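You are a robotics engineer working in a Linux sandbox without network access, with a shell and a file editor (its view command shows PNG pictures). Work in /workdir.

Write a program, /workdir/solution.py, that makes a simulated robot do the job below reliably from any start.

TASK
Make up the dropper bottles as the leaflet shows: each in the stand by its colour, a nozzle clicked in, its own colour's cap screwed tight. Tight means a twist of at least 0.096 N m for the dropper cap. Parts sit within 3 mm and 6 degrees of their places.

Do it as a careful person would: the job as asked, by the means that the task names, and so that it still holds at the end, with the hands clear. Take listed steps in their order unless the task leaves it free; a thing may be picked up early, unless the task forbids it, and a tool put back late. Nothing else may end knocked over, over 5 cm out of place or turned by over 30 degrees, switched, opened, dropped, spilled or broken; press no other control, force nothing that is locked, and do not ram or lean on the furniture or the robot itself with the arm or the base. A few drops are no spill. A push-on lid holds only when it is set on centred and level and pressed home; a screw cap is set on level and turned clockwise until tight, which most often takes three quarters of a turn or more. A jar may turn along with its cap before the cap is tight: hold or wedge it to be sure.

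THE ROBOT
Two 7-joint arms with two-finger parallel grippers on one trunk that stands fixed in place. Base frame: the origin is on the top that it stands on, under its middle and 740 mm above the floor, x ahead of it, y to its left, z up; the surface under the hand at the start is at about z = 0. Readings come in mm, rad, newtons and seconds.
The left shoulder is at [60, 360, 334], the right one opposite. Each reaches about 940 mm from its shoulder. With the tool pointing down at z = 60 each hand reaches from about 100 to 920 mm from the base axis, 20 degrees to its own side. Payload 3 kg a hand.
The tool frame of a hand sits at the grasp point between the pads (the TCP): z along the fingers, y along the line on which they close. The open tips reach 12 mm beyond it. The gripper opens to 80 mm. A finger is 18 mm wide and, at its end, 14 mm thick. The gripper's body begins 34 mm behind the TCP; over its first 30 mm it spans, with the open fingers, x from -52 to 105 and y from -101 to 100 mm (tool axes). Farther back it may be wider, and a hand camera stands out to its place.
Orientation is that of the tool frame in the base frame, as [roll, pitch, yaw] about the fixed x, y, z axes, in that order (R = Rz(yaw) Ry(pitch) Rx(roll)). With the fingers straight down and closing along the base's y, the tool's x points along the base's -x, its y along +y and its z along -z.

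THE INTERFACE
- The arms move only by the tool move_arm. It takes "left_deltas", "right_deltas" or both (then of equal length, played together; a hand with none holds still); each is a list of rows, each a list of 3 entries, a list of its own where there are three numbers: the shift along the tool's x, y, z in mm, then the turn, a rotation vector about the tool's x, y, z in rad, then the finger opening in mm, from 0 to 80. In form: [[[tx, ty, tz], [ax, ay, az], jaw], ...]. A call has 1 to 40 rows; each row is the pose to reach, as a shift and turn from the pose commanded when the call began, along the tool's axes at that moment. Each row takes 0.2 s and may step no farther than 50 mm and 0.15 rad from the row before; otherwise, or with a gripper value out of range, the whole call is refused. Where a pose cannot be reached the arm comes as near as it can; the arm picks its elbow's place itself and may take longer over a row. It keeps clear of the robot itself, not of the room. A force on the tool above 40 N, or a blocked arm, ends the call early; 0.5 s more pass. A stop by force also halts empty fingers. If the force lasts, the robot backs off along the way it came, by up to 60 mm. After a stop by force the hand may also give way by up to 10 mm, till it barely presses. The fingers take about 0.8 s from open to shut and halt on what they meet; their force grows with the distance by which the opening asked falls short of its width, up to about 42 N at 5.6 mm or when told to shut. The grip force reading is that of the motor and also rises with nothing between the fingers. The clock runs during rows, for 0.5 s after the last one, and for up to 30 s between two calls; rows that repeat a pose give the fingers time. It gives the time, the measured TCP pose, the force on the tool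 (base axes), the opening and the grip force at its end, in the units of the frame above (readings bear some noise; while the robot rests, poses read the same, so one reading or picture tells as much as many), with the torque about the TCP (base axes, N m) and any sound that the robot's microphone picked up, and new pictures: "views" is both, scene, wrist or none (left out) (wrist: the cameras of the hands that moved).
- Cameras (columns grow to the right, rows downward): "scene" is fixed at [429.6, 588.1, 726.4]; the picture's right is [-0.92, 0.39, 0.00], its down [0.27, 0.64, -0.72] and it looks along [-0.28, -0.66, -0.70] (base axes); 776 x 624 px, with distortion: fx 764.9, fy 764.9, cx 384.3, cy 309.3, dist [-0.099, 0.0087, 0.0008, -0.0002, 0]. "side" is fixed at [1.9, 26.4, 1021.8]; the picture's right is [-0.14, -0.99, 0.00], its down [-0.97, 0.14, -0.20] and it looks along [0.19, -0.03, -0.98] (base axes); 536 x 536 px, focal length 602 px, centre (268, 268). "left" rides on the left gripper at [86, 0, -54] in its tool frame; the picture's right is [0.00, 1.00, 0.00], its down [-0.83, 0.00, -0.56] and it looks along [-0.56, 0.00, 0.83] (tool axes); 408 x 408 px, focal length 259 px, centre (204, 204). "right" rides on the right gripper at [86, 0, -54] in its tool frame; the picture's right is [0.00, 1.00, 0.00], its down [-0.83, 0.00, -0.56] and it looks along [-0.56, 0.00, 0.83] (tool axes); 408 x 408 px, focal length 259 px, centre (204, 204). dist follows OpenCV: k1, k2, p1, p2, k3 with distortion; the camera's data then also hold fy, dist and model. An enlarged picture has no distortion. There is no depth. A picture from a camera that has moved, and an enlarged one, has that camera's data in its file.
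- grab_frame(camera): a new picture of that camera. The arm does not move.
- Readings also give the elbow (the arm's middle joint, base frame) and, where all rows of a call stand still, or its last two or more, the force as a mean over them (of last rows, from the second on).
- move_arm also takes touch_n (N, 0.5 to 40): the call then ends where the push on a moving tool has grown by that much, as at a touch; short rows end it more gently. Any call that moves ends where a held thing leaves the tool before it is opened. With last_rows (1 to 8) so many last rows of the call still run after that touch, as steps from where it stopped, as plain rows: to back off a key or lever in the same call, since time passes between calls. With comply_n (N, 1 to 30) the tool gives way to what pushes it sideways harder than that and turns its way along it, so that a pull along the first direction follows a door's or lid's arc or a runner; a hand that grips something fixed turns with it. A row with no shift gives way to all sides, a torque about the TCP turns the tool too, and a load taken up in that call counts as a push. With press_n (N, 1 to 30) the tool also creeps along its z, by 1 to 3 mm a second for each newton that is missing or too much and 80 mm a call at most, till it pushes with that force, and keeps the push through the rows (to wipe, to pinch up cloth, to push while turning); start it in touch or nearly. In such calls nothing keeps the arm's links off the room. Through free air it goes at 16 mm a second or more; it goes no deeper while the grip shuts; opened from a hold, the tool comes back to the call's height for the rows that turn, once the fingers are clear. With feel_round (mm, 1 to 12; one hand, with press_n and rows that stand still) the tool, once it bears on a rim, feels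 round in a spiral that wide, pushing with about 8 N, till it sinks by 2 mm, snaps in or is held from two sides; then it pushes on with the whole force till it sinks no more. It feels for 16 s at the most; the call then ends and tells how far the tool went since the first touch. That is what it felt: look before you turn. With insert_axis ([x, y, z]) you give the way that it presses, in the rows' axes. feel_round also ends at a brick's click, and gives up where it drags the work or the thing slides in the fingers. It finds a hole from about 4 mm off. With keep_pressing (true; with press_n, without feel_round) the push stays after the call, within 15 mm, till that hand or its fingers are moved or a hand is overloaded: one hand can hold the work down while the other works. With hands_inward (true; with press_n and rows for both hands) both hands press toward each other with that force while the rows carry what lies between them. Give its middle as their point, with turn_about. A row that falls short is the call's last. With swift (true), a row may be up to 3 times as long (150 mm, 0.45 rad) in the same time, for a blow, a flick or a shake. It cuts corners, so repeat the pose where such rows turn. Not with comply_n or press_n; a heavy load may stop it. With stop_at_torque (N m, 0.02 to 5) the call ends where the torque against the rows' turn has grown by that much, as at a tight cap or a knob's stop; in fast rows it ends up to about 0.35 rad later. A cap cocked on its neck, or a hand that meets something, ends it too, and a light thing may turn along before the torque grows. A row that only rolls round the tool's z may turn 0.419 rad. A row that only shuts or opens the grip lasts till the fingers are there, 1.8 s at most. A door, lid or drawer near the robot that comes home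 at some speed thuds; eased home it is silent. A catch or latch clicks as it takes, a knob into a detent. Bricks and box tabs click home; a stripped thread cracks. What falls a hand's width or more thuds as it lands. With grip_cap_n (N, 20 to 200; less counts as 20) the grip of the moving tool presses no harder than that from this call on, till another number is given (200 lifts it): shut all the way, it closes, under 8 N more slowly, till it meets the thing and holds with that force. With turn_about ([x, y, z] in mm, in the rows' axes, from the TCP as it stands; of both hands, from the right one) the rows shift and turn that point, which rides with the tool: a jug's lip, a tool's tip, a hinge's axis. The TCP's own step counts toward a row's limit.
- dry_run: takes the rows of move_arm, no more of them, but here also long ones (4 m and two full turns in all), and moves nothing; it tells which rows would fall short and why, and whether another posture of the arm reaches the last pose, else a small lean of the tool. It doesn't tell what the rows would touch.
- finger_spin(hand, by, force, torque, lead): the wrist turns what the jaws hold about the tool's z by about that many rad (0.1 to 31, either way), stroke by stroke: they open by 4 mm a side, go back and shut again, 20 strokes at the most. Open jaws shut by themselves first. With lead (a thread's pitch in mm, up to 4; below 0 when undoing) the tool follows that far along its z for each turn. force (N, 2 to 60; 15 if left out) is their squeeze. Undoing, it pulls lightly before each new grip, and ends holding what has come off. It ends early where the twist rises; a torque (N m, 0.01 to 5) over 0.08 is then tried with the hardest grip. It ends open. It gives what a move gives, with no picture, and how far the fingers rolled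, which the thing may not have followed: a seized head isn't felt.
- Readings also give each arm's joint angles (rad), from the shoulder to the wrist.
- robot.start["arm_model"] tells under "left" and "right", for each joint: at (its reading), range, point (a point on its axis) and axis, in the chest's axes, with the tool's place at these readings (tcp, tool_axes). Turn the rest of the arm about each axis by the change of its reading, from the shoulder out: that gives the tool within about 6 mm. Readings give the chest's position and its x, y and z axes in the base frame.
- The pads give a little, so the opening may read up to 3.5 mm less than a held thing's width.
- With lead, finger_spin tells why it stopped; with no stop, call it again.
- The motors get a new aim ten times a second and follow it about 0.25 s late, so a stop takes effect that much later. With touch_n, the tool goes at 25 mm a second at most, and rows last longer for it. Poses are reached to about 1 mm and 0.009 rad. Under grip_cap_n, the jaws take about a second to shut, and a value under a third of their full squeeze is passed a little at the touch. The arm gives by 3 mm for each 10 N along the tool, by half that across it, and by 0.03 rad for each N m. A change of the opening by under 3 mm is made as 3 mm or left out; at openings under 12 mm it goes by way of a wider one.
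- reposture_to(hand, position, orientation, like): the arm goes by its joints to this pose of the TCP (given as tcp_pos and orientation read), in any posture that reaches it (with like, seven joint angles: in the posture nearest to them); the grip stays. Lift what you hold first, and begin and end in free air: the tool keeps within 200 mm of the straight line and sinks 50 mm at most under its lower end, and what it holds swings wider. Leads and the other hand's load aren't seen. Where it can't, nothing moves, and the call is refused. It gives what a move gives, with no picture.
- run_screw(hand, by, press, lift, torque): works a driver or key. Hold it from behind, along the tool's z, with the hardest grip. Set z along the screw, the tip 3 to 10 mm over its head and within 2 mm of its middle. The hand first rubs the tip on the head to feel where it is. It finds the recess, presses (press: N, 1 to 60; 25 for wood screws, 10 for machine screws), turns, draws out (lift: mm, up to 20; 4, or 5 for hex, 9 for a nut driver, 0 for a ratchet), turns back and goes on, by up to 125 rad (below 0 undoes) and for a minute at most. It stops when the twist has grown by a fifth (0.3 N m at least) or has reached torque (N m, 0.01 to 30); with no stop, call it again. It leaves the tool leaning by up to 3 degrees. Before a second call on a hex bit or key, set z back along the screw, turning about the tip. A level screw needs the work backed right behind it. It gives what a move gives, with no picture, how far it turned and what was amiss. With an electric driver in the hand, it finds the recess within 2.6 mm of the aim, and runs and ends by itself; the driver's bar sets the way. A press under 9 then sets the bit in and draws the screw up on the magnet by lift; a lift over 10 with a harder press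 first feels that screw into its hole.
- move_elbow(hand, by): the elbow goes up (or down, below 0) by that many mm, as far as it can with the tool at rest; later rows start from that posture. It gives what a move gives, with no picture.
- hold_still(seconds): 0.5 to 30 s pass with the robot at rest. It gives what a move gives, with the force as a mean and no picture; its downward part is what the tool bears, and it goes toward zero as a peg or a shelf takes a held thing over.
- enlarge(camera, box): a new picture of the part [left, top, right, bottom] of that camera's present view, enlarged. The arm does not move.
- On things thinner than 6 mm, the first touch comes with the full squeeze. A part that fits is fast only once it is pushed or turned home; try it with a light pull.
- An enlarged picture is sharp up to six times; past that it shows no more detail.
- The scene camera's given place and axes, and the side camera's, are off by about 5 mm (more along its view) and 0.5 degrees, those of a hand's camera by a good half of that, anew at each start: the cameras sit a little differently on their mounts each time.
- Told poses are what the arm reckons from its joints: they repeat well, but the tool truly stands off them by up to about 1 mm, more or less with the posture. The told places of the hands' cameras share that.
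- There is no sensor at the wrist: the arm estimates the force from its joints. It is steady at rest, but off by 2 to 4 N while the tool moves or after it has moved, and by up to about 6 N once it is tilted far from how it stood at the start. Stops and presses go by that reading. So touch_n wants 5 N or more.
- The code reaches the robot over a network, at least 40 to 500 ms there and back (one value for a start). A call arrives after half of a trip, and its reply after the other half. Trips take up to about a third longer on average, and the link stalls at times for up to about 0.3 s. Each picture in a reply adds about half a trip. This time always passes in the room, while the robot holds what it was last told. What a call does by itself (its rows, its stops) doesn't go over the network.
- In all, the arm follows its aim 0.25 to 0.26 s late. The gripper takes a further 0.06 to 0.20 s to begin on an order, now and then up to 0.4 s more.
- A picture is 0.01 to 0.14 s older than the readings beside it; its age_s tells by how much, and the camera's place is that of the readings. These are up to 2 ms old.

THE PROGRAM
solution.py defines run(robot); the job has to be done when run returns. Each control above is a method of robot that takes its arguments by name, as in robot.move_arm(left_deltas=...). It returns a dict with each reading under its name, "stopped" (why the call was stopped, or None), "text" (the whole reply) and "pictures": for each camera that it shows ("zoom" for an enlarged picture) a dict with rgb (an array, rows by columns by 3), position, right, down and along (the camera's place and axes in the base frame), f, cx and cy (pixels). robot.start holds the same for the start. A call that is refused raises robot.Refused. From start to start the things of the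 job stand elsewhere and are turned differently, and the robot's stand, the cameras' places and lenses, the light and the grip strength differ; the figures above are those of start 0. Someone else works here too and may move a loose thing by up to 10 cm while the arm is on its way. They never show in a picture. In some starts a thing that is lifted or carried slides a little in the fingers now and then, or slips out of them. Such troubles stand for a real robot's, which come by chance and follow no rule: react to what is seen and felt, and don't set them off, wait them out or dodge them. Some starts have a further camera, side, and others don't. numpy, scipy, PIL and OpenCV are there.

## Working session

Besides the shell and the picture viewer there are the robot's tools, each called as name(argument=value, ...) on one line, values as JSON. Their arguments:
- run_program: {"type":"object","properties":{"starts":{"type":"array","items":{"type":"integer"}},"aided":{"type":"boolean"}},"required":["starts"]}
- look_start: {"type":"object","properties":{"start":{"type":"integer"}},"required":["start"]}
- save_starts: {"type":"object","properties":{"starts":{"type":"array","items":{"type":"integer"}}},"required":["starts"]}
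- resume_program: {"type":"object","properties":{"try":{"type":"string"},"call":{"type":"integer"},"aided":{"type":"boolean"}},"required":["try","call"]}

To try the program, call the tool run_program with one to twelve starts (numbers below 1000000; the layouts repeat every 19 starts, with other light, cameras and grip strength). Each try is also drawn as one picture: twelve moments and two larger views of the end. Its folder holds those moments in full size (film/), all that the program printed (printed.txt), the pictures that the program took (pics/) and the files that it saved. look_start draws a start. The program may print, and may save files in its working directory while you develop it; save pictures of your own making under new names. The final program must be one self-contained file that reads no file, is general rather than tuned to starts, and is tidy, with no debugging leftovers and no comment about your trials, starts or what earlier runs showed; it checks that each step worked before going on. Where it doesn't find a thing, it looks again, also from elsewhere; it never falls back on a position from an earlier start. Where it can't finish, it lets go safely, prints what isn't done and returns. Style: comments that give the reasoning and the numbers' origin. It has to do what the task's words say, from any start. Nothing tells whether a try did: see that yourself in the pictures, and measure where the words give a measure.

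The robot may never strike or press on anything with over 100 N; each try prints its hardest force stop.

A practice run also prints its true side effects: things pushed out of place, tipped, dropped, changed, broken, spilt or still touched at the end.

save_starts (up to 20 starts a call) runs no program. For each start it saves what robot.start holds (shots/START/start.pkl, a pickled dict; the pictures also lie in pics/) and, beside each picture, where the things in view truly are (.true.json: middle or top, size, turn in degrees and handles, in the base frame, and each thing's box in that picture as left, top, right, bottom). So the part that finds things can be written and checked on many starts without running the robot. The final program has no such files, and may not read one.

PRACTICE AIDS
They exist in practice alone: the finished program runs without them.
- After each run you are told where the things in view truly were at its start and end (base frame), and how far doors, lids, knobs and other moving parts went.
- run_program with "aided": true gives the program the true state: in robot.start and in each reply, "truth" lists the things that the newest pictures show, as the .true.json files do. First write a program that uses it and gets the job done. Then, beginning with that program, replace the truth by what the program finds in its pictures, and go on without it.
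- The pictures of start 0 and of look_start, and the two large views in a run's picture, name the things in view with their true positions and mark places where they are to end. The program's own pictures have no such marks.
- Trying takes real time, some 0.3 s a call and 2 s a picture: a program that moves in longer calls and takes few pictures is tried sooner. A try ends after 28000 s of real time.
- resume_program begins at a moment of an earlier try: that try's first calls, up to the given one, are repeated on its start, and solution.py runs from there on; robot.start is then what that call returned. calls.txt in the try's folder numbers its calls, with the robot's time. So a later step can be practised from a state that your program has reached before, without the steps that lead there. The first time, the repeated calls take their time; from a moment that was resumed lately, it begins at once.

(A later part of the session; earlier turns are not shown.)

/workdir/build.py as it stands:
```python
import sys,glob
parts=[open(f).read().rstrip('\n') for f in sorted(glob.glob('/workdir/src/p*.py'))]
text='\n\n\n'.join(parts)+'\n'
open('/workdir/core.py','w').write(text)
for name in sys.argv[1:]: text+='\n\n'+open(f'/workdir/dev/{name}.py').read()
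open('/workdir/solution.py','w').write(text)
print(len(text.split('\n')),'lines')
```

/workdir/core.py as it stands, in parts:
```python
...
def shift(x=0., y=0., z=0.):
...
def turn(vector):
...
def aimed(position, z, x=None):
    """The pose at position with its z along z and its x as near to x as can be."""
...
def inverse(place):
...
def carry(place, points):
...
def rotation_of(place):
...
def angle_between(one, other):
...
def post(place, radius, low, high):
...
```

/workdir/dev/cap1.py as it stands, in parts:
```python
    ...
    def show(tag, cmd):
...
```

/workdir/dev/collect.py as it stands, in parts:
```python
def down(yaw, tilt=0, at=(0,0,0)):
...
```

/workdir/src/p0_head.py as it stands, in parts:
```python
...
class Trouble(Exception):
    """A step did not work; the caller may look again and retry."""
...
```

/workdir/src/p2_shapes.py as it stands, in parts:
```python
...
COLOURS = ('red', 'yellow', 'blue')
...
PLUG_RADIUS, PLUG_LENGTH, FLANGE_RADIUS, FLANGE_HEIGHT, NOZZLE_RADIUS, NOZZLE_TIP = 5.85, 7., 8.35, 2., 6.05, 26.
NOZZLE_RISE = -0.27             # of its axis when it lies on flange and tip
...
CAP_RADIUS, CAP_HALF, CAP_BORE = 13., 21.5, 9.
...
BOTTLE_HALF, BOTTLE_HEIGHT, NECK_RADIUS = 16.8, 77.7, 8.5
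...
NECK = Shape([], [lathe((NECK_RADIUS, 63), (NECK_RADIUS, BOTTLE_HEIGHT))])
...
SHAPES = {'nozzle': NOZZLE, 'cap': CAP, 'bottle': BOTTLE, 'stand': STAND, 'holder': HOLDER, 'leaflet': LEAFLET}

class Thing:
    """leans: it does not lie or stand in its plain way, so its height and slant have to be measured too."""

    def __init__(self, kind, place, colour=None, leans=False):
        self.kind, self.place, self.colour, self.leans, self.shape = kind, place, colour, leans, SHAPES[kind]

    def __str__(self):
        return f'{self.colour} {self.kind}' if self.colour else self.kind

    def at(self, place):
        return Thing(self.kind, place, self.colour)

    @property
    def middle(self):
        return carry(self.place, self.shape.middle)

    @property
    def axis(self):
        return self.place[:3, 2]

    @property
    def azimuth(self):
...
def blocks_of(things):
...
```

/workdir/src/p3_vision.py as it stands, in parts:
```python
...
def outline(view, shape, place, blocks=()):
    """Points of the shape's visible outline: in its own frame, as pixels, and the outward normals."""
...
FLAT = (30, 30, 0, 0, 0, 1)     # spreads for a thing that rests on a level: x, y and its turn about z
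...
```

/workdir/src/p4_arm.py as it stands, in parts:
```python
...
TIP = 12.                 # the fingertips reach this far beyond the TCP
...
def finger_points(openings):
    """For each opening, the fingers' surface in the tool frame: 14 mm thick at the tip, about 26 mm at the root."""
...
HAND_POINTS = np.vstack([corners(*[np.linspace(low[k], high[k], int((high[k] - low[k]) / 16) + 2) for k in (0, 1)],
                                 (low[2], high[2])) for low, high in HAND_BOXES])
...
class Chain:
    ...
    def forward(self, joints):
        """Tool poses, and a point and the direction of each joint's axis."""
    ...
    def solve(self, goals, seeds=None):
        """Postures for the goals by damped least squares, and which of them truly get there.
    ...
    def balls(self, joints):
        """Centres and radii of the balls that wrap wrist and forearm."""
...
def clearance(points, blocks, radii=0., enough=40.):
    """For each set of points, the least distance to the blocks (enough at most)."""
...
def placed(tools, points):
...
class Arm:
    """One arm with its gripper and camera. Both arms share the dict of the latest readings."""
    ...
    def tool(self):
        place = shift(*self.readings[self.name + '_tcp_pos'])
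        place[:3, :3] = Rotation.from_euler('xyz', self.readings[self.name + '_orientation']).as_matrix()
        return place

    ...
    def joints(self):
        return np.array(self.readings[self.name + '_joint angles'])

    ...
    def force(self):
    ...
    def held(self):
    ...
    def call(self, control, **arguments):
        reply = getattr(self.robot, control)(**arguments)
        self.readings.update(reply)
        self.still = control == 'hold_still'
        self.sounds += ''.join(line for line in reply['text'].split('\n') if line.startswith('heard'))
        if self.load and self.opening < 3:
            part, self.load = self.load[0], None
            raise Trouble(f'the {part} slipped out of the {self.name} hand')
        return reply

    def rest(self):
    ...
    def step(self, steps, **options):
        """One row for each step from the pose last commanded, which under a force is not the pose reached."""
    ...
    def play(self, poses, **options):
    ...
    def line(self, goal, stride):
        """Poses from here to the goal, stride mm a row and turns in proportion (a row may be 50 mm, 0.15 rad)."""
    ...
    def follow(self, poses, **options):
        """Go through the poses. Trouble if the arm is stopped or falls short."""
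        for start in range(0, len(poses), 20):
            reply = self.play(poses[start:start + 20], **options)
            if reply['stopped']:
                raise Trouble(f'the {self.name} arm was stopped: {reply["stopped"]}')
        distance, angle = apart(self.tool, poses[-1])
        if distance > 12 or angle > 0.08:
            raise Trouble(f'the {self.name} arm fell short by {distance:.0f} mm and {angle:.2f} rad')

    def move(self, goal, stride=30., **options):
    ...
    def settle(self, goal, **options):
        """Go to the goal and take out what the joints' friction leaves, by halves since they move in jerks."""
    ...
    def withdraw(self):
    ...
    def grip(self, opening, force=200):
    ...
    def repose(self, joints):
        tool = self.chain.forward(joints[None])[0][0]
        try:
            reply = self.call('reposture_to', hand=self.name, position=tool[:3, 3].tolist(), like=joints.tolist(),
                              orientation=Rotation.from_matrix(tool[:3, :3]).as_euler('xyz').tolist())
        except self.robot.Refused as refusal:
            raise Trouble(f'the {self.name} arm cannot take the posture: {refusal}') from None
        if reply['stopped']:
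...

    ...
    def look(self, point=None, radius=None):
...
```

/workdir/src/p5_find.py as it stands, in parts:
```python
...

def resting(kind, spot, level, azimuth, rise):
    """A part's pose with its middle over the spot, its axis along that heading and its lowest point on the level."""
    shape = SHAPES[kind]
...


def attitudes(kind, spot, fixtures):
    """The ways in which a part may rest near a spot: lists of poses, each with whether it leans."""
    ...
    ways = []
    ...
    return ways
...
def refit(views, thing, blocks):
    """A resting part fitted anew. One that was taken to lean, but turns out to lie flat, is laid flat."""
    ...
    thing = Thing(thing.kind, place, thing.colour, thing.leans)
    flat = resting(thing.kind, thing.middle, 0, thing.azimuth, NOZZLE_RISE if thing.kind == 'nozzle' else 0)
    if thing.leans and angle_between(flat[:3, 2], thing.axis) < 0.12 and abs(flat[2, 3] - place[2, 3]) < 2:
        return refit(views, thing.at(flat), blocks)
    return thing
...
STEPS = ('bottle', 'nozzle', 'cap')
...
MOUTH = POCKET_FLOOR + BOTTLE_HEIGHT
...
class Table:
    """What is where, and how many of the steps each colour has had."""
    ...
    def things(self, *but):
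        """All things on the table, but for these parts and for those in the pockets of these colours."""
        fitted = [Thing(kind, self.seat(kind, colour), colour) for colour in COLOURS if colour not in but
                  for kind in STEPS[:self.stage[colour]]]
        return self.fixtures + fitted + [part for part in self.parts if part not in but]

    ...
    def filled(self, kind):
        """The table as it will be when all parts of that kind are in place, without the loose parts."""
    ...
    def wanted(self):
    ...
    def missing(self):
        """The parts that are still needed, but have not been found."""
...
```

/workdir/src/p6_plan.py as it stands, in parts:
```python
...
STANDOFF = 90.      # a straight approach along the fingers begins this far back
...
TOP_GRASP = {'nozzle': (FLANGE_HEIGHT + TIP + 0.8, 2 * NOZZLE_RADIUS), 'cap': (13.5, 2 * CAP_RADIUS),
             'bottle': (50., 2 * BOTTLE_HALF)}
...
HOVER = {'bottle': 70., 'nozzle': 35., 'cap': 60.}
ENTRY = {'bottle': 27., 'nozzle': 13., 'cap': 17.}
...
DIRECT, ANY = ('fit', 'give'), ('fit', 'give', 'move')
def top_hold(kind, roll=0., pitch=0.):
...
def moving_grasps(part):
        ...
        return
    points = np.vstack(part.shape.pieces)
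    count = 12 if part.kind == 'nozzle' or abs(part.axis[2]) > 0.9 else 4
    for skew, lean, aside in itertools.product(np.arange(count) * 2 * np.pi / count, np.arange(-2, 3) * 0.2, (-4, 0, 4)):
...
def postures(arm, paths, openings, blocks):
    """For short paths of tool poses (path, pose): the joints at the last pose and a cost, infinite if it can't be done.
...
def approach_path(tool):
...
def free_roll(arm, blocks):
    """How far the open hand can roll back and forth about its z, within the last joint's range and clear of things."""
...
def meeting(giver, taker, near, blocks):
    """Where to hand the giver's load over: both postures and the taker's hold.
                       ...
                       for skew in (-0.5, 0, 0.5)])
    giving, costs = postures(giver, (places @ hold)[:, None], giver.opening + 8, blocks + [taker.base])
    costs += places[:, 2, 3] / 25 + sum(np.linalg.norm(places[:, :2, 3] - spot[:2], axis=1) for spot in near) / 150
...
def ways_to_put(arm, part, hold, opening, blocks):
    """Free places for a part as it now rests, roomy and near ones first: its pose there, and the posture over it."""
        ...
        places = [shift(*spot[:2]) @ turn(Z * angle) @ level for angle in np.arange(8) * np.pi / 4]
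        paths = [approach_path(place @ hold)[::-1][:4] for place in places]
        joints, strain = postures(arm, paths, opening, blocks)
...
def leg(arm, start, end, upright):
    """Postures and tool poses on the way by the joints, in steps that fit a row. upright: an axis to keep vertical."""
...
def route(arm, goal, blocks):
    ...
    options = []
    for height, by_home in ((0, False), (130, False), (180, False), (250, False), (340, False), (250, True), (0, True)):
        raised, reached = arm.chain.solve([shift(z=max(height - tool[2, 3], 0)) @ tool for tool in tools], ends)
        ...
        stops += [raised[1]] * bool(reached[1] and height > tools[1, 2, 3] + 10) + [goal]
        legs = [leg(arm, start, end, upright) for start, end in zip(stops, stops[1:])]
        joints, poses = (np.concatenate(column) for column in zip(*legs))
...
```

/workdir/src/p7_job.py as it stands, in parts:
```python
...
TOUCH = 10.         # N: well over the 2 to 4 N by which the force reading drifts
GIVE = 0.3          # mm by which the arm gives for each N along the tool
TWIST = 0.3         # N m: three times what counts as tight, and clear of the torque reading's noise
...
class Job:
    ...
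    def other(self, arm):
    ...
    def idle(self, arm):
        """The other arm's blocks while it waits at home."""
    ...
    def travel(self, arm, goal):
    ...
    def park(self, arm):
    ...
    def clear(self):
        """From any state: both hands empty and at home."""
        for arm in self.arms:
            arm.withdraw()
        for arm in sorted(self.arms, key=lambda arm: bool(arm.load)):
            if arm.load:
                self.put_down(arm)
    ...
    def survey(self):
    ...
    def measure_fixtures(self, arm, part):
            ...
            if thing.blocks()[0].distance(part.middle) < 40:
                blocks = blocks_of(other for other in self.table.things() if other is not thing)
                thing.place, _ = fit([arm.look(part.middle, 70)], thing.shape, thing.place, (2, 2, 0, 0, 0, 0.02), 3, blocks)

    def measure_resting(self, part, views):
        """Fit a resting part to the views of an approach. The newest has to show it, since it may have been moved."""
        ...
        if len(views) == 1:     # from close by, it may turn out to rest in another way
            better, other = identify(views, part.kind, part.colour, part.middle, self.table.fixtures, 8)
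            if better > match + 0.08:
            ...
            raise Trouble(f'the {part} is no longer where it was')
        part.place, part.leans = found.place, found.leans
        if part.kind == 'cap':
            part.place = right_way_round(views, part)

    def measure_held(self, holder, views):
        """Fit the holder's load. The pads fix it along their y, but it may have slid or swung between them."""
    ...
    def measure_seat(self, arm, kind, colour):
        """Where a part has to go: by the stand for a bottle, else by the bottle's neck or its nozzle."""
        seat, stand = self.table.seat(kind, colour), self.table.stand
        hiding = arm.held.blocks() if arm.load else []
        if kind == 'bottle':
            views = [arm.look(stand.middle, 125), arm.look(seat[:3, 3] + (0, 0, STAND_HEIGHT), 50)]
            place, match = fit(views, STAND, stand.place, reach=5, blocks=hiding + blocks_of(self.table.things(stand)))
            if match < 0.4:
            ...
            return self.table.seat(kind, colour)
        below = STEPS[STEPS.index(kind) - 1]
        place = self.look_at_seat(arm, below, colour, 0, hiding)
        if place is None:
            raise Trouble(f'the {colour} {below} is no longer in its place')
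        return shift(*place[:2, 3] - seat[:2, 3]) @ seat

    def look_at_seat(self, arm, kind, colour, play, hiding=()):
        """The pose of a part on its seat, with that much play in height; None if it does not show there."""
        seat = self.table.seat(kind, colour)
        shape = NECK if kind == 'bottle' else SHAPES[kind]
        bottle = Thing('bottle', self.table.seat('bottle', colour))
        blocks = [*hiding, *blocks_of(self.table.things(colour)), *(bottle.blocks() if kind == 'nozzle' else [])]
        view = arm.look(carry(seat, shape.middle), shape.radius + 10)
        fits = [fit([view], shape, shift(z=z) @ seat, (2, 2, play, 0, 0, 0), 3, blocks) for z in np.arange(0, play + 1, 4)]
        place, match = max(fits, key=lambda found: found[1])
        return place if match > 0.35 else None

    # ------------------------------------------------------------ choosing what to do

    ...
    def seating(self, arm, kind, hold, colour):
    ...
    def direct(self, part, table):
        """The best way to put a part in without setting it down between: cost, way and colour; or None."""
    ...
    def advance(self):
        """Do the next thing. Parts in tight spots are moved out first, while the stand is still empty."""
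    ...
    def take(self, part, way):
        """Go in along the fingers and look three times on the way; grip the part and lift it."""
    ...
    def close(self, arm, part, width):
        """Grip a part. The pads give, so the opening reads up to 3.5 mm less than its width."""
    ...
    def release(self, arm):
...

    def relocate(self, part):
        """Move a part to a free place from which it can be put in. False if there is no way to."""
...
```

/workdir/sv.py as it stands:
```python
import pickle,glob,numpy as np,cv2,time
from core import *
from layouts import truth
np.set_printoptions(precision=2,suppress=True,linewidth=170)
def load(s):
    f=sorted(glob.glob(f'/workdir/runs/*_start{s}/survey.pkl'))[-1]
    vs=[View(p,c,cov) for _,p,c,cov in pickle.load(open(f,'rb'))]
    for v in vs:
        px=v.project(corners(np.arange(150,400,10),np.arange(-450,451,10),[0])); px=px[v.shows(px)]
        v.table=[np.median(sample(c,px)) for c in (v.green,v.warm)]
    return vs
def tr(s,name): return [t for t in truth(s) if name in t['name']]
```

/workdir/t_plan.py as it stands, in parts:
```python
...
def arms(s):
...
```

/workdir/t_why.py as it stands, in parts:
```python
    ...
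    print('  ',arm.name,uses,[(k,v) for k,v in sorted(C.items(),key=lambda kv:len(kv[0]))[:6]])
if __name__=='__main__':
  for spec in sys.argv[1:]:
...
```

```bash
cd /workdir && python - <<'E'
s=open('src/p7_job.py').read()
s=s[:s.index("    def relocate(self, part)")]
s+='''    def lower(self, arm, goal):
        """Lower the load until it touches, or to 3 mm under the goal. Gives the height left over the goal."""
        arm.play(arm.line(shift(z=-3) @ goal, 4), touch_n=8)
        arm.rest()
        return arm.tool[2, 3] - goal[2, 3]

    def good_place(self, arm, part, hold, opening):
        """A free place from which the part can later be put in, with the posture over it; or None."""
        later = self.table.filled(part.kind)
        later.parts = [other for other in self.table.parts if other is not part]
        for place, joints in itertools.islice(ways_to_put(arm, part, hold, opening, later.blocks() + self.idle(arm)), 48):
            plan = self.direct(part.at(place).laid_flat() if part.leans else part.at(place), later)
            if plan and plan[0] < 6:
                return place, joints
        return None

    def relocate(self, part):
        """Move a part to a good place. False if there is no way to."""
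        ways = self.ways(part, ANY, self.table)
        for way in ways[:1] + [way for way in ways if way.arm is not ways[0].arm][:1] + ways[4:20:6]:
            if self.good_place(way.arm, part, way.grasp.hold, way.grasp.opening):
                self.take(part, way)
                self.put_down(way.arm)
                return True
        return False

    def put_down(self, arm):
        """Set the load down as it rested before, and look where it has come to rest."""
        part, hold = arm.load
        self.park(self.other(arm))
        found = (self.good_place(arm, part, hold, arm.opening + 12)
                 or next(ways_to_put(arm, part, hold, arm.opening + 12, self.table.blocks() + self.idle(arm)), None))
        if not found:
            raise Trouble(f'there is no free place for the {part}')
        place, joints = found
        self.travel(arm, joints)
        self.lower(arm, place @ hold)
        self.release(arm)
        arm.exit = arm.tool @ shift(z=-STANDOFF)
        arm.withdraw()
        part = part.at(place)
        self.table.parts.append(part)
        self.measure_resting(part, [arm.look(part.middle, part.shape.radius + 30)], 25)

    def hand_over(self, giver, colour):
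        """The other hand takes the load by its top, again with three looks on the way in. Gives that hand."""
        taker, part = self.other(giver), giver.load[0]
        near = giver.tool[:3, 3], self.table.seat(part.kind, colour)[:3, 3]
        giving, taking, hold = meeting(giver, taker, near, self.table.blocks())
        width, views = TOP_GRASP[part.kind][1], []
        self.travel(giver, giving)
        taker.grip(width + 12)
        self.travel(taker, taking)
        taker.exit = taker.tool
        for back in (STANDOFF, 45, 16):
            taker.settle(giver.held.place @ hold @ shift(z=-back), touch_n=TOUCH)
            views.append(taker.look(giver.held.middle, part.shape.radius + 5 + back / 10))
            giver.load = part, inverse(self.measure_held(giver, views)) @ giver.tool
        taker.settle(giver.held.place @ hold @ shift(z=-10), touch_n=TOUCH)
        taker.settle(giver.held.place @ hold, touch_n=TOUCH)
        self.close(taker, part, width)
        self.release(giver)
        taker.load = part.at(shift(*taker.tool[:2, 3])), hold       # from now on it would be set down upright
        taker.exit = taker.tool @ shift(z=-70)
        taker.withdraw()
        self.park(giver)
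        return taker

    # ------------------------------------------------------------ putting parts in

    def put_in(self, arm, colour):
        part, hold = arm.load
        kind, self.pending = part.kind, colour
        cost, spin, joints = self.seating(arm, kind, hold, colour)
        if not np.isfinite(cost):
            raise Trouble(f'the {arm.name} arm cannot bring the {part} to its seat')
        self.travel(arm, joints)
        for attempt in range(4):
            hold = inverse(self.measure_held(arm, [arm.look(arm.held.middle, part.shape.radius + 8)])) @ arm.tool
            arm.load = part, hold
            seat = self.measure_seat(arm, kind, colour)
            goal = seat @ spin @ hold
            arm.exit = shift(z=HOVER[kind]) @ goal
            arm.settle(shift(z=ENTRY[kind]) @ goal, touch_n=TOUCH)
            if attempt >= 2:    # it has missed twice by sight alone
                arm.step([shift()] * 10, press_n=8, feel_round=3)
            if kind == 'nozzle':
                entered = self.press(arm)
            else:               # a cap rests on its thread 8 mm over its seat, or on the nozzle's flange, which centres it
                entered = self.lower(arm, shift(z=8 * (kind == 'cap')) @ goal) < 8
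            if entered:
                self.release(arm)
                self.finish(arm, kind, colour, seat)
                return
            arm.withdraw()
        raise Trouble(f'the {part} does not go in')

    def press(self, arm):
        """Push a nozzle down in steps of 2 mm, with the fingertips on its flange. False if it has not entered.

        It snaps in from 3 mm over its seat. On the neck's rim it stays over 5 mm, and then 30 N is enough.
        """
        idle, arm.sounds = arm.force[2], ''
        for _ in range(30):
            stopped = arm.play([shift(z=-2) @ arm.tool])['stopped']
            arm.rest()
            push, height = arm.force[2] - idle, arm.tool[2, 3] - TIP - FLANGE_HEIGHT - MOUTH
            home = 'snap' in arm.sounds or height < 1
            if stopped or push > (20 if home else 30 if height > 5 else 45):
                break
        arm.play([shift(z=GIVE * max(push, 0)) @ arm.tool])
        return home or height <= 5

    def screw(self, arm, colour, seat):
        """Turn a cap clockwise, stroke by stroke, until the twist has stopped it twice and it is all the way down.

        The square pocket keeps the bottle from turning; pressing down keeps the stand from turning.
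        """
        stops = 0
        for stroke in range(24):
            arm.grip(40)
            back, _ = free_roll(arm, self.table.blocks(colour) + self.idle(arm))
            if back > 0.2:
                arm.step([turn(-Z * angle) for angle in np.arange(back, 0, -0.35)[::-1]])
            place = self.look_at_seat(arm, 'cap', colour, seat, 0.7, 16)
            if place is None:
                raise Trouble(f'the {colour} cap is not on its bottle')
            height = place[2, 3] - seat[2, 3]
            if stops >= 2 and height < 1.5:
                return
            arm.settle(aimed(seat[:3, 3] + Z * (height + TOP_GRASP['cap'][0]), -Z, arm.tool[:3, 0]), touch_n=TOUCH)
            _, forth = free_roll(arm, self.table.blocks(colour) + self.idle(arm))
            arm.grip(0, 28)
            if arm.opening < 2 * CAP_RADIUS - 4:
                raise Trouble(f'the {arm.name} hand did not get hold of the {colour} cap')
            # The pitch is 3 mm. The last 3 rad go slowly, since a stop takes effect a quarter of a second late.
            fast = np.clip(height / 3 * 2 * np.pi - 3, 0, forth) * (stops == 0)
            angles = np.r_[np.arange(0.2, fast, 0.2), np.arange(fast + 0.06, forth, 0.06)]
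            stopped = False
            for done, part in zip(np.r_[0, angles[39::40]], np.split(angles, range(40, len(angles), 40))):
                stopped = stopped or arm.step([turn(Z * (angle - done)) for angle in part], stop_at_torque=TWIST,
                                              press_n=16 if stroke else 6)['stopped']
            stops = stops + 1 if stopped else 0
            if stops > 4:
                break
        arm.grip(40)
        raise Trouble(f'the {colour} cap does not go down on its thread')

    def finish(self, arm, kind, colour, seat):
        """With the open hand round a part on its seat: finish the step, draw back and see that the part is home."""
        if kind == 'cap':
            self.screw(arm, colour, seat)
        arm.withdraw()
        place = self.look_at_seat(arm, kind, colour, seat, 1.5 if kind == 'bottle' else 0.7, 4)
        if place is None or np.abs(place[:3, 3] - seat[:3, 3]).max() > (3 if kind == 'bottle' else 2):
            raise Trouble(f'the {colour} {kind} is not home')
        self.table.stage[colour] += 1
        self.pending = None

    def resume(self, colour):
        """After trouble, a part that is not on the table may be on its seat: look, and finish it there."""
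        kind = STEPS[self.table.stage[colour]]
        if (kind, None if kind == 'nozzle' else colour) in self.table.missing():
            hold, (_, width) = top_hold(kind), TOP_GRASP[kind]
            cost, spin, joints, arm = min(((*self.seating(arm, kind, hold, colour), arm) for arm in self.arms), key=first)
            if not np.isfinite(cost):
                raise Trouble(f'neither arm reaches the seat of the {colour} {kind}')
            arm.grip(width + 14)
            self.travel(arm, joints)
            seat = self.table.seat(kind, colour)
            place = self.look_at_seat(arm, kind, colour, seat, 2, 16)
            if place is not None:
                seat, arm.exit = shift(*place[:2, 3] - seat[:2, 3]) @ seat, arm.tool
                if kind != 'bottle':
                    arm.settle(place @ spin @ hold, touch_n=TOUCH)
                if kind == 'nozzle':
                    self.close(arm, kind, width)
                    self.press(arm)
                    self.release(arm)
                self.finish(arm, kind, colour, seat)
            self.park(arm)
        self.pending = None

    def work(self):
        self.clear()
        self.survey()
        for _ in range(30):     # nine parts, some of them moved first
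            if not self.table.wanted():
                return
            try:
                self.advance()
            except Changed as change:
                print(f'{change}; planning anew')
        raise Trouble('the work does not get on')


def run(robot):
    job = Job(robot)
    for _ in range(12):
        try:
            job.work()
            break
        except Trouble as trouble:
            print(f'{trouble}; looking again')
    for _ in range(3):
        try:
            job.clear()
            break
        except Trouble as trouble:
            print(trouble)
    left = [f'{colour} {kind}' for colour in COLOURS for kind in STEPS[job.table.stage[colour]:]]
    print('Not done: ' + ', '.join(left) if left else 'All three bottles are made up.')
'''
old=s[s.index("        below = STEPS"):s.index("    # ------------------------------------------------------------ choosing")]
new='''        below = STEPS[STEPS.index(kind) - 1]
        place = self.look_at_seat(arm, below, colour, self.table.seat(below, colour), 3, 0)
        if place is None:
            raise Trouble(f'the {colour} {below} is no longer in its place')
        return shift(*place[:2, 3] - seat[:2, 3]) @ seat

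    def look_at_seat(self, arm, kind, colour, seat, aside, over):
        """The pose of a part that may be so far beside and over its seat; None if it does not show there."""
        shape = NECK if kind == 'bottle' else SHAPES[kind]
        blocks = blocks_of(self.table.things(colour) + ([arm.held] if arm.load else []))
        if kind == 'nozzle':
            blocks.append(post(seat, NECK_RADIUS, -20, 0))
        view = arm.look(carry(seat, shape.middle + Z * over / 2), shape.radius + 8 + over / 2)
        place, match = max((fit([view], shape, shift(z=z) @ seat, (aside, aside, over, 0, 0, 0), 3, blocks)
                            for z in range(0, over + 1, 4)), key=lambda found: found[1])
        return place if match > 0.35 else None

'''
s=s.replace(old,new)
s=s.replace('''        hiding = arm.held.blocks() if arm.load else []
        if kind == 'bottle':''','''        if kind == 'bottle':''')
s=s.replace("blocks=hiding + blocks_of(self.table.things(stand)))","blocks=blocks_of(self.table.things(stand) + [arm.held]))")
s=s.replace("def measure_resting(self, part, views):","def measure_resting(self, part, views, radius=8):")
s=s.replace("self.table.fixtures, 8)","self.table.fixtures, radius)")
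s=s.replace('''        part.place, part.leans = found.place, found.leans
        if part.kind == 'cap':
''','''        turned = part.kind == 'cap' and found.axis @ part.axis < 0     # its outline is the same both ways round
        part.place, part.leans = found.place @ turn(Y * np.pi * turned), found.leans
        if part.kind == 'cap':
''')
s=s.replace('''                blocks = blocks_of(other for other in self.table.things() if other is not thing)
''','''                blocks = blocks_of(self.table.things(thing))
''')
s=s.replace('''        for arm in self.arms:
            arm.withdraw()
''','''        for arm in self.arms:
            arm.load = arm.load if arm.opening > 3 else None
            arm.withdraw()
''')
open('src/p7_job.py','w').write(s)

s=open('src/p5_find.py').read()
s=s.replace('''        """All things on the table, but for these parts and for those in the pockets of these colours."""''','''        """All things on the table, but for these and for those in the pockets of these colours."""''')
s=s.replace("return self.fixtures + fitted + [part for part in self.parts if part not in but]","return [thing for thing in self.fixtures + fitted + self.parts if thing not in but]")
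old=s[s.index("def resting("):s.index("def attitudes")]
s=s.replace(old,"")
s=s.replace('''    flat = resting(thing.kind, thing.middle, 0, thing.azimuth, NOZZLE_RISE if thing.kind == 'nozzle' else 0)
    if thing.leans and angle_between(flat[:3, 2], thing.axis) < 0.12 and abs(flat[2, 3] - place[2, 3]) < 2:
        return refit(views, thing.at(flat), blocks)''','''    flat = thing.laid_flat()
    if thing.leans and angle_between(flat.axis, thing.axis) < 0.12 and abs(flat.middle[2] - thing.middle[2]) < 2:
        return refit(views, flat, blocks)''')
open('src/p5_find.py','w').write(s)
s=open('src/p2_shapes.py').read()
s=s.replace("class Thing:",old+"class Thing:")
s=s.replace('''    @property
    def middle(self):''','''    def laid_flat(self):
        return self.at(resting(self.kind, self.middle, 0, self.azimuth, NOZZLE_RISE if self.kind == 'nozzle' else 0))

    @property
    def middle(self):''')
open('src/p2_shapes.py','w').write(s)

s=open('src/p6_plan.py').read()
s=s.replace("paths = [approach_path(place @ hold)[::-1][:4] for place in places]","paths = [np.roll(approach_path(place @ hold), -2, 0) for place in places]      # ends over the place")
open('src/p6_plan.py','w').write(s)

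s=open('src/p4_arm.py').read()
s=s.replace('''        reply = getattr(self.robot, control)(**arguments)
''','''        try:
            reply = getattr(self.robot, control)(**arguments)
        except self.robot.Refused as refusal:
            raise Trouble(f'the {self.name} arm refuses: {refusal}') from None
''')
old=s[s.index("        try:\n            reply = self.call('reposture_to'"):s.index("        if reply['stopped']:\n            raise Trouble(f'the {self.name} arm was stopped: {reply[\"stopped\"]}')\n\n    def fingers")]
s=s.replace(old,'''        reply = self.call('reposture_to', hand=self.name, position=tool[:3, 3].tolist(), like=joints.tolist(),
                          orientation=Rotation.from_matrix(tool[:3, :3]).as_euler('xyz').tolist())
''')
open('src/p4_arm.py','w').write(s)
E
cat > dev/log.py <<'E'
import pickle, re, time as _time, sys as _sys, traceback
np.set_printoptions(precision=2, suppress=True, linewidth=170)
LOGF = open('log.txt', 'w'); _T0 = _time.time(); _print = print
def log(*a): _print(*a, file=LOGF, flush=True)
def print(*a): log('!!!', *a); _print(*a)
def extra(reply):
    return [l for l in reply['text'].split('\n') if l and not l.startswith(('t:', 'left_', 'right_', 'chest', 'left joints', 'right joints', 'head pan'))]
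_call = Arm.call
def call(self, control, **a):
    try: r = _call(self, control, **a)
    except Trouble as e: log('   X', self.name, control, e); raise
    h = self.name
    if control != 'hold_still' or extra(r):
        opt = {k: v for k, v in a.items() if not k.endswith('deltas') and k not in ('hand', 'position', 'orientation', 'like')}
        n = len(a.get(h + '_deltas', []))
        dq = np.abs(self.joints - a['like']).max() if 'like' in a else 0
        log(f"      {r['t']:.1f} {h[0]} {control} {n or ''} {opt or ''} p={r[h+'_tcp_pos']} F={r[h+'_contact_force']} Mz={r[h+'_moment'][2]} w={r[h+'_grip_width']}", f'DQ={dq:.2f}' if dq > .05 else '', extra(r) or "")
    return r
Arm.call = call
NDRAW = [0]; FITS = []; INSIDE = [0]
def draw(tag, views, shape=None, place=None, blocks=()):
    ims = []
    for v in views:
        im = v.rgb[..., ::-1].copy()
        if shape is not None:
            for p in outline(v, shape, place, blocks)[1]: cv2.circle(im, (int(round(p[0])), int(round(p[1]))), 1, (0, 255, 0), -1)
        ims.append(im)
    NDRAW[0] += 1; cv2.imwrite(f'fit{NDRAW[0]:03d}_{tag}.jpg', np.hstack(ims)); return NDRAW[0]
_fit = fit
def fit(views, shape, place, spread=FLAT, reach=3., blocks=(), axes=np.eye(3)):
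    r = _fit(views, shape, place, spread, reach, blocks, axes)
    if INSIDE[0] == 1: FITS.append((views, shape, place, spread, reach, blocks, axes, r))
    return r
def quiet(f):
    def g(*a, **k):
        old, INSIDE[0] = INSIDE[0], 2
        try: return f(*a, **k)
        finally: INSIDE[0] = old
    return g
identify = quiet(identify)
def slim(v): return (cv2.imencode('.png', v.rgb)[1], v.focal, v.centre, v.camera, v.covers, v.table)
def watch(name):
    f = getattr(Job, name)
    def g(self, *a, **k):
        old, INSIDE[0] = INSIDE[0], 1; FITS.clear()
        try: return f(self, *a, **k)
        finally:
            INSIDE[0] = old
            if FITS:
                views, shape, start, spread, reach, blocks, axes, (place, match) = max(FITS, key=lambda x: x[-1][1])
                kind = {id(s): n for n, s in [*SHAPES.items(), ('neck', NECK)]}[id(shape)]
                n = draw(f'{name[8:12]}_{kind}', views[-1:], shape, place, blocks); start = FITS[0][2]
                d = (carry(place, shape.middle) - carry(start, shape.middle)) @ axes; w = rotation_of(place @ inverse(start)) @ axes
                log(f'   {name} {kind} #{n} match={match:.2f} fits={len(FITS)} d={d} w={w} at={place[:3, 3]}')
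                pickle.dump((name, kind, [slim(v) for v in views], start, spread, reach, [b for b in blocks if isinstance(b, Block)], axes, place, match), open(f'fit{n:03d}.pkl', 'wb'))
                FITS.clear()
    setattr(Job, name, g)
for _n in ('measure_fixtures', 'measure_resting', 'measure_held', 'measure_seat', 'look_at_seat'): watch(_n)
def trace(name, show):
    f = getattr(Job, name)
    def g(self, *a, **k):
        log(f"{name.upper()} t={self.arms[0].readings['t']:.0f} real={_time.time() - _T0:.0f}", show(self, *a)); r = f(self, *a, **k)
        if name in ('press', 'lower'): log('   ->', r)
        return r
    setattr(Job, name, g)
trace('take', lambda s, p, w: f'{p} at {p.middle} axis {p.axis} leans={p.leans} {w.arm.name} {w.grasp.use} open={w.grasp.opening:.0f} cost={w.cost:.1f}')
for _n in ('hand_over', 'put_in', 'screw'): trace(_n, lambda s, a, c, *r: f'{a.name} {c}')
for _n in ('put_down', 'press', 'lower'): trace(_n, lambda s, a, *r: a.name)
for _n in ('survey', 'clear', 'resume'): trace(_n, lambda s, *r: r)
_read = Table.read; NREAD = [0]
def read(self, views):
    NREAD[0] += 1; pickle.dump(([slim(v) for v in views], self), open(f'survey{NREAD[0]}.pkl', 'wb'))
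    quiet(_read)(self, views)
    log('   table', self.dots, self.stand.place[:2, 3], [f'{p} {p.middle.round()} {"L" * p.leans}' for p in self.parts], 'missing', self.missing())
Table.read = read
_run = run
def run(robot):
    pickle.dump(dict(robot.start, pictures=None), open('readings.pkl', 'wb'))
    try: _run(robot)
    except Exception: log(traceback.format_exc()); raise
    log('END', _time.time() - _T0)
E
python build.py log && python - <<'E'
import sys; sys.path.insert(0,'/workdir')
from sv import *
for s in range(12):
    T=Table(); T.read(load(s)); pickle.dump(T,open(f'v/world{s}.pkl','wb')); print(s,T.missing(),[(str(p),p.middle.round()) for p in T.parts if p.leans])
E
```

```text
1887 lines
0 [] []
1 [] []
2 [] []
3 [] []
4 [] [('nozzle', array([199., -95.,  14.]))]
5 [] []
6 [] []
7 [] []
8 [] []
9 [] []
10 [] []
11 [] []
```

```bash
cd /workdir && cat > t_mock.py <<'E'
from sv import *
import sys,core,traceback
class Fake:
    class Refused(Exception): pass
    def __init__(s,n):
        R=pickle.load(open(sorted(glob.glob(f'/workdir/runs/*_start{n}/readings.pkl'))[-1],'rb')); s.start=dict(R,pictures=None)
def setq(a,q):
    T=a.chain.forward(q[None])[0][0]; R=a.readings; n=a.name
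    R[n+'_joint angles']=q.tolist(); R[n+'_tcp_pos']=T[:3,3].tolist(); R[n+'_orientation']=Rotation.from_matrix(T[:3,:3]).as_euler('xyz').tolist()
LOG=[]
def follow(a,poses,**k):
    for p in poses[::3]+[poses[-1]] if isinstance(poses,list) else list(poses[::3])+[poses[-1]]:
        q,ok=a.chain.solve([p],a.joints)
        if not ok[0]: LOG.append('SHORT')
        setq(a,q[0])
Arm.follow=follow; Arm.repose=lambda a,q:(LOG.append('>'),setq(a,q)); Arm.rest=lambda a:None; Arm.settle=lambda a,g,**k:a.move(g)
def grip(a,o,f=200): a.jaw=o; a.readings[a.name+'_grip_width']=o
Arm.grip=grip; Arm.look=lambda *a:None
Job.close=lambda s,a,p,w:a.grip(w or 15); Job.measure_fixtures=lambda *a:None
def mr(s,p,v,r=8):
    if r>8 and abs(p.axis[2])<.9: p.place=p.laid_flat().place
Job.measure_resting=mr
Job.measure_held=lambda s,h,v:h.held.place; Job.measure_seat=lambda s,a,k,c:s.table.seat(k,c); Job.look_at_seat=lambda s,a,k,c,seat,*r:seat
Job.lower=lambda s,a,g:(a.move(g),0)[1]; Job.press=lambda s,a:True
def screw(s,a,c,seat): LOG.append(f'roll{sum(free_roll(a,s.table.blocks(c)+s.idle(a))):.1f}')
Job.screw=screw
_take=Job.take
def take(s,p,w): LOG.append(f'\n   {p}{p.middle[:2].round()} {w.arm.name[0]}:{w.grasp.use}/{w.grasp.width:.0f}/{w.cost:.1f}'); _take(s,p,w)
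Job.take=take
_pd=Job.put_down
def pd(s,a): _pd(s,a); LOG.append(f'PUT{s.table.parts[-1].middle[:2].round()}')
Job.put_down=pd
_m=core.meeting
def m(g,t,n,b):
    r=_m(g,t,n,b); LOG.append(f'meet{g.chain.forward(r[0][None])[0][0][:3,3].round()}'); return r
core.meeting=m
def sim(n,T):
    J=Job(Fake(n)); J.table=T; LOG.clear(); t0=time.time()
    for a in J.arms: setq(a,a.home)
    J.survey=lambda:None
    try: J.work(); J.clear(); res='ok'
    except Trouble as e: res=f'TROUBLE {e}'
    return res,time.time()-t0
if __name__=='__main__':
    for n in map(int,sys.argv[2:]):
        res,t=sim(n,pickle.load(open(f'v/world{n}.pkl','rb')))
        text=' '.join(LOG).replace('> ','>')
        print('==',n,res,round(t),text if sys.argv[1]=='v' else ''.join('\n'+l for l in text.split('\n') if 'PUT' in l or 'SHORT' in l or (res!='ok' and text.endswith(l))))
E
(python t_mock.py v 0 1 > /tmp/m1.txt 2>&1 &  python t_mock.py q 2 3 4 5 6 > /tmp/m2.txt 2>&1; wait); cat /tmp/m1.txt /tmp/m2.txt
```

```text
== 0 TROUBLE there is no free way for the right arm 16 
   nozzle[ 138. -169.] l:move/31/2.9 >>>PUT[300.  80.] 
   blue bottle[237. 221.] r:fit/34/0.3 >>
   yellow bottle[321. 211.] r:fit/34/0.3 >
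   red bottle[127. 236.] r:fit/34/2.5 >
   nozzle[300.  80.] r:give/12/0.3 >>meet[330. -80. 106.] >>>>
== 1 TROUBLE there is no free way for the left arm 18 
   nozzle[ 297. -118.] l:move/19/1.8 >>>>PUT[ 300. -360.] 
   blue cap[ 222. -266.] l:move/43/3.8 >>>PUT[ 220. -280.] 
   red bottle[245. 187.] r:fit/34/0.3 >>
   yellow bottle[422. 212.] r:fit/34/0.3 >
   blue bottle[122.  53.] r:fit/34/2.3 >
   nozzle[ 300. -360.] l:give/12/0.5 >>meet[390.  80. 106.] >>>>>>>
   nozzle[ 203. -150.] l:give/12/0.7 >>meet[390.  80. 106.] >>>>>>
   nozzle[ 414. -218.] r:give/12/3.2 >>>meet[ 390. -220.  106.] >
== 2 TROUBLE there is no free way for the left arm 16 

   nozzle[ 343. -211.] l:move/24/3.3 >>>>PUT[220. -80.] 
   nozzle[149. -57.] l:move/31/2.9 >>>>PUT[ 460. -240.] 
   nozzle[ 460. -240.] r:give/12/0.2 >meet[ 390. -220.  106.] >
== 3 ok 23 
   nozzle[415.  11.] r:move/33/4.7 >>>>PUT[340. 360.] 
   red cap[ 402. -243.] l:move/5/1.6 >>>>PUT[ 420. -360.] 
== 4 TROUBLE there is no free way for the left arm 12 

   nozzle[199. -95.] l:move/17/0.3 >>PUT[ 260. -360.] 
   nozzle[ 243. -179.] l:give/12/0.3 >>meet[330.  80. 106.] >>>>
== 5 ok 23 
   nozzle[427. -47.] l:move/19/2.7 >>>>PUT[ 420. -320.] 
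== 6 ok 19 
```

```bash
cd /workdir && python - <<'E'
s=open('src/p6_plan.py').read()
s=s.replace('''    points = np.vstack(part.shape.pieces)
    count = 12''','''    points = np.vstack([np.linspace(piece[:-48], piece[48:], 12).reshape(-1, 3)[::2] for piece in part.shape.pieces])
    count = 12''')
open('src/p6_plan.py','w').write(s)
E
python build.py log; cat > /tmp/a.py <<'E'
import sys; sys.path.insert(0,'/workdir')
from t_mock import *
_r=core.route
def r(arm,goal,blocks):
    try: return _r(arm,goal,blocks)
    except Trouble:
        ends=np.array([arm.joints,goal]); print(arm.name,ends,arm.chain.forward(ends)[0][:,:3,3],arm.load and str(arm.load[0]))
        j,t=leg(arm,*ends,None); pts=placed(t,np.vstack([finger_points(arm.opening)[0],HAND_POINTS]))
        for k,b in enumerate(blocks):
            h,a=clearance(pts,[b]),clearance(*arm.chain.balls(j)[:1],[b],arm.chain.balls(j)[1])
            if min(h.min(),a.min())<8: print(k-len(blocks),getattr(b,'half',None),h[::4].round(),a[::4].round())
        raise
core.route=r
for n in (0,1,4): print(sim(n,pickle.load(open(f'v/world{n}.pkl','rb'))))
E
python /tmp/a.py
```

```text
1887 lines
right [[ 0.74  0.05 -0.05  2.76  1.91  0.62 -2.7 ]
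 [-0.11 -0.64 -0.    2.2  -0.04  1.88 -0.12]] [[ 330.    -79.9   105.76]
 [ 340.   -400.    500.  ]] None
-7 [ 32. 101.  33.] [40. 40. 29.  8.  3. 11. 14. 18. 35. 40. 40. 40. 40. 40. 40. 40. 40. 40. 40. 40. 40. 40.] [36. 40. 40. 40. 40. 40. 40. 40. 40. 40. 40. 40. 40. 40. 40. 40. 40. 40. 40. 40. 40. 40.]
('TROUBLE there is no free way for the right arm', 14.198383808135986)
left [[-0.11 -0.64 -0.    2.2  -0.04  1.88 -0.12]
 [-0.24  0.74  1.    2.3  -1.05 -0.09 -1.6 ]] [[ 340.   400.   500. ]
 [ 390.  -135.9  184.1]] None
-34 [ 60. 212. 155.] [ 40.  40.  40.  40.  40.  40.  40.  40.  40.  40.  40.  21. -14. -33. -36. -25. -19.  -3.  20.  40.  40.] [40. 40. 40. 40. 40. 40. 40. 40. 40. 40. 40. 40. 36. 31. 37. 40. 40. 40. 40. 40. 40.]
('TROUBLE there is no free way for the left arm', 14.893642902374268)
left [[ 0.74  0.05 -0.05  2.76  1.92  0.62 -2.7 ]
 [-0.11 -0.64 -0.    2.2  -0.04  1.88 -0.12]] [[330.    79.9  105.76]
 [340.   400.   500.  ]] None
-7 [ 32. 101.  33.] [40. 40. 29.  8.  3. 11. 14. 18. 35. 40. 40. 40. 40. 40. 40. 40. 40. 40. 40. 40. 40. 40.] [36. 40. 40. 40. 40. 40. 40. 40. 40. 40. 40. 40. 40. 40. 40. 40. 40. 40. 40. 40. 40. 40.]
('TROUBLE there is no free way for the left arm', 11.382933378219604)
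```

```bash
cd /workdir && python - <<'E'
s=open('src/p6_plan.py').read()
old=s[s.index("    for height, by_home in"):s.index("        legs = [leg(arm")]
new='''    for arch, height in itertools.product((0, 0.25, 0.5, None), (0, 130, 180, 250, 340)):
        raised, reached = arm.chain.solve([shift(z=max(height - tool[2, 3], 0)) @ tool for tool in tools], ends)
        used = reached & (height > tools[:, 2, 3] + 10)
        if height and not used.any():
            continue
        # Between the raised ends the way may arch, with the shoulder leaning back, or lead by the home posture.
        middle = np.where(used[:, None], raised, ends).mean(0)
        vias = [arm.home] if arch is None else [middle - arch * np.eye(7)[1]] if arch else []
        stops = [ends[0], *raised[:1][used[:1]], *vias, *raised[1:][used[1:]], goal]
'''
s=s.replace(old,new)
s=s.replace('''    giving, costs = postures(giver, (places @ hold)[:, None], giver.opening + 8, blocks + [taker.base])''','''    tools = places @ hold
    giving, costs = postures(giver, np.stack([tools @ shift(z=-60), tools], 1), giver.opening + 10, blocks + [taker.base])''')
open('src/p6_plan.py','w').write(s)
s=open('src/p7_job.py').read()
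s=s.replace('''        taker.exit = taker.tool @ shift(z=-70)
        taker.withdraw()
''','''        for arm in (taker, giver):
            arm.exit = arm.tool @ shift(z=-60)
        taker.withdraw()
        giver.withdraw()
''')
open('src/p7_job.py','w').write(s)
E
python build.py log; (python t_mock.py q 0 1 2 3 4 5 > /tmp/m1.txt 2>&1 &  python t_mock.py q 6 7 8 9 10 11 > /tmp/m2.txt 2>&1; wait); cat /tmp/m1.txt /tmp/m2.txt | grep -v '^$'
```

```text
1895 lines
== 0 ok 24 
   nozzle[ 138. -169.] l:move/31/2.9 >>>PUT[300.  80.] 
   nozzle[327. -87.] l:move/17/2.3 >>>>>>PUT[300. 120.] 
== 1 ok 18 
   nozzle[ 297. -118.] l:move/18/1.8 >>>>PUT[ 300. -360.] 
   blue cap[ 222. -266.] l:move/26/3.4 >>>PUT[ 260. -280.] 
== 2 ok 21 
   nozzle[ 343. -211.] l:move/25/3.3 >>>>PUT[220. -80.] 
   nozzle[149. -57.] l:move/31/2.9 >>>>PUT[ 460. -240.] 
== 3 ok 19 
   nozzle[415.  11.] r:move/33/4.7 >>>>PUT[340. 360.] 
   red cap[ 402. -243.] l:move/26/0.3 >>>>PUT[ 420. -320.] 
== 4 ok 19 
   nozzle[199. -95.] l:move/17/0.3 >>PUT[ 260. -360.] 
   yellow cap[  85. -121.] l:move/26/0.9 >>>>>PUT[340. 360.] 
== 5 ok 21 
   nozzle[427. -47.] l:move/20/2.7 >>>>PUT[ 420. -320.] 
== 6 ok 17 
== 7 ok 15 
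== 8 ok 21 
   nozzle[355. -53.] l:move/31/3.4 >>>>PUT[ 340. -360.] 
== 9 ok 20 
   nozzle[ 424. -108.] l:move/18/2.3 >>>>>PUT[340. 320.] 
   nozzle[ 345. -139.] l:move/31/7.0 >>>>>>PUT[ 340. -360.] 
== 10 ok 17 
   nozzle[ 436. -165.] l:move/31/2.8 >>>>PUT[420. 240.] 
== 11 ok 20 
   red cap[ 529. -290.] r:move/43/6.6 >>>>>PUT[300. 320.] 
```

run_program(starts=[6,1])

```text
start 6: the program crashed; ended at 62 s after 72 calls; force stops 0; side effects: none; picture: runs/017_start6/film.png
truly, at the start (base frame, mm): bottle stand middle [257.0, 11.0, 13.0], turned -154.0 degrees; paint bottle middle [90.0, 156.0, 39.0], turned -97.0 degrees; paint bottle middle [446.0, 189.0, 39.0], turned -82.0 degrees; paint bottle middle [287.0, 207.0, 39.0], turned 149.0 degrees; dropper nozzle middle [417.0, 10.0, 6.0], turned 158.0 degrees; dropper cap middle [488.0, -328.0, 13.0], turned 4.0 degrees; dropper nozzle middle [456.0, -127.0, 6.0], turned -50.0 degrees; dropper cap middle [206.0, -234.0, 13.0], turned 48.0 degrees; dropper nozzle middle [476.0, -268.0, 6.0], turned -62.0 degrees; dropper cap middle [378.0, -305.0, 13.0], turned -96.0 degrees; dropper leaflet middle [609.0, 6.0, 133.0], turned -88.0 degrees; paint pot middle [630.0, -470.0, 44.0], turned -93.0 degrees; box lid middle [595.0, 460.0, 147.0], turned -90.0 degrees; storage box middle [595.0, 460.0, 76.0], turned -90.0 degrees; paint pot middle [580.0, -560.0, 44.0], turned -66.0 degrees; nozzle holder middle [330.0, -175.0, 8.0], turned -90.0 degrees
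truly, at the end (base frame, mm): bottle stand middle [257.0, 11.0, 13.0], turned -154.0 degrees; paint bottle middle [90.0, 156.0, 39.0], turned -97.0 degrees; paint bottle middle [446.0, 189.0, 39.0], turned -82.0 degrees; paint bottle middle [287.0, 207.0, 39.0], turned 149.0 degrees; dropper nozzle middle [417.0, 10.0, 6.0], turned 158.0 degrees; dropper cap middle [488.0, -328.0, 13.0], turned 4.0 degrees; dropper nozzle middle [456.0, -127.0, 6.0], turned -50.0 degrees; dropper cap middle [206.0, -234.0, 13.0], turned 48.0 degrees; dropper nozzle middle [476.0, -268.0, 6.0], turned -62.0 degrees; dropper cap middle [378.0, -305.0, 13.0], turned -96.0 degrees; box lid middle [595.0, 460.0, 147.0], turned -90.0 degrees
Traceback (most recent call last):
  File "solution.py", line 1892, in run
    try: _run(robot)
         ~~~~^^^^^^^
  File "solution.py", line 1800, in run
    job.work()
    ~~~~~~~~^^
  File "solution.py", line 1785, in work
    self.survey()
    ~~~~~~~~~~~^^
  File "solution.py", line 1875, in g
    log(f"{name.upper()} t={self.arms[0].readings['t']:.0f} real={_time.time() - _T0:.0f}", show(self, *a)); r = f(self, *a, **k)
                                                                                                                 ~^^^^^^^^^^^^^^^
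  File "solution.py", line 1430, in survey
    self.table.read(views)
    ~~~~~~~~~~~~~~~^^^^^^^
  File "solution.py", line 1885, in read
    NREAD[0] += 1; pickle.dump(([slim(v) for v in views], self), open(f'survey{NREAD[0]}.pkl', 'wb'))
                   ~~~~~~~~~~~^^^^^^^^^^^^^^^^^^^^^^^^^^^^^^^^^^^^^^^^^^^^^^^^^^^^^^^^^^^^^^^^^^^^^^^
_pickle.PicklingError: Can't pickle <class '<run_path>.Table'>: import of module '<run_path>' failed

start 1: the program crashed; ended at 38 s after 72 calls; force stops 0; side effects: none; picture: runs/017_start1/film.png
truly, at the start (base frame, mm): bottle stand middle [350.0, 29.0, 13.0], turned 48.0 degrees; paint bottle middle [245.0, 188.0, 39.0], turned -118.0 degrees; paint bottle middle [421.0, 212.0, 39.0], turned 36.0 degrees; paint bottle middle [121.0, 53.0, 39.0], turned 84.0 degrees; dropper nozzle middle [203.0, -149.0, 6.0], turned -25.0 degrees; dropper cap middle [411.0, -350.0, 13.0], turned -57.0 degrees; dropper nozzle middle [296.0, -118.0, 6.0], turned -177.0 degrees; dropper cap middle [141.0, -183.0, 13.0], turned 129.0 degrees; dropper nozzle middle [413.0, -217.0, 6.0], turned 133.0 degrees; dropper cap middle [222.0, -266.0, 13.0], turned -81.0 degrees; dropper leaflet middle [587.0, -85.0, 133.0], turned -85.0 degrees; box lid middle [595.0, 460.0, 147.0], turned -90.0 degrees; paint pot middle [630.0, -470.0, 44.0], turned -93.0 degrees; nozzle holder middle [330.0, -175.0, 8.0], turned -90.0 degrees; paint pot middle [580.0, -560.0, 44.0], turned -66.0 degrees; storage box middle [595.0, 460.0, 76.0], turned -90.0 degrees
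truly, at the end (base frame, mm): bottle stand middle [350.0, 29.0, 13.0], turned 48.0 degrees; paint bottle middle [245.0, 188.0, 39.0], turned -118.0 degrees; paint bottle middle [421.0, 212.0, 39.0], turned 36.0 degrees; paint bottle middle [121.0, 53.0, 39.0], turned 84.0 degrees; dropper nozzle middle [203.0, -149.0, 6.0], turned -25.0 degrees; dropper cap middle [411.0, -350.0, 13.0], turned -57.0 degrees; dropper nozzle middle [296.0, -118.0, 6.0], turned -177.0 degrees; dropper cap middle [141.0, -183.0, 13.0], turned 129.0 degrees; dropper nozzle middle [413.0, -217.0, 6.0], turned 133.0 degrees; dropper cap middle [222.0, -266.0, 13.0], turned -81.0 degrees; box lid middle [595.0, 460.0, 147.0], turned -90.0 degrees
Traceback (most recent call last):
  File "solution.py", line 1892, in run
    try: _run(robot)
         ~~~~^^^^^^^
  File "solution.py", line 1800, in run
    job.work()
    ~~~~~~~~^^
  File "solution.py", line 1785, in work
    self.survey()
    ~~~~~~~~~~~^^
  File "solution.py", line 1875, in g
    log(f"{name.upper()} t={self.arms[0].readings['t']:.0f} real={_time.time() - _T0:.0f}", show(self, *a)); r = f(self, *a, **k)
                                                                                                                 ~^^^^^^^^^^^^^^^
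  File "solution.py", line 1430, in survey
    self.table.read(views)
    ~~~~~~~~~~~~~~~^^^^^^^
  File "solution.py", line 1885, in read
    NREAD[0] += 1; pickle.dump(([slim(v) for v in views], self), open(f'survey{NREAD[0]}.pkl', 'wb'))
                   ~~~~~~~~~~~^^^^^^^^^^^^^^^^^^^^^^^^^^^^^^^^^^^^^^^^^^^^^^^^^^^^^^^^^^^^^^^^^^^^^^^
_pickle.PicklingError: Can't pickle <class '<run_path>.Table'>: import of module '<run_path>' failed
```

```bash
cd /workdir && python - <<'E'
s=open('dev/log.py').read()
s=s.replace("[b for b in blocks if isinstance(b, Block)]","[(b.place, b.half, b.rounding) for b in blocks if isinstance(b, Block)]")
s=s.replace("pickle.dump(([slim(v) for v in views], self),","pickle.dump(([slim(v) for v in views], self.stage, self.dots),")
open('dev/log.py','w').write(s)
E
python build.py log
```

```text
1895 lines
```

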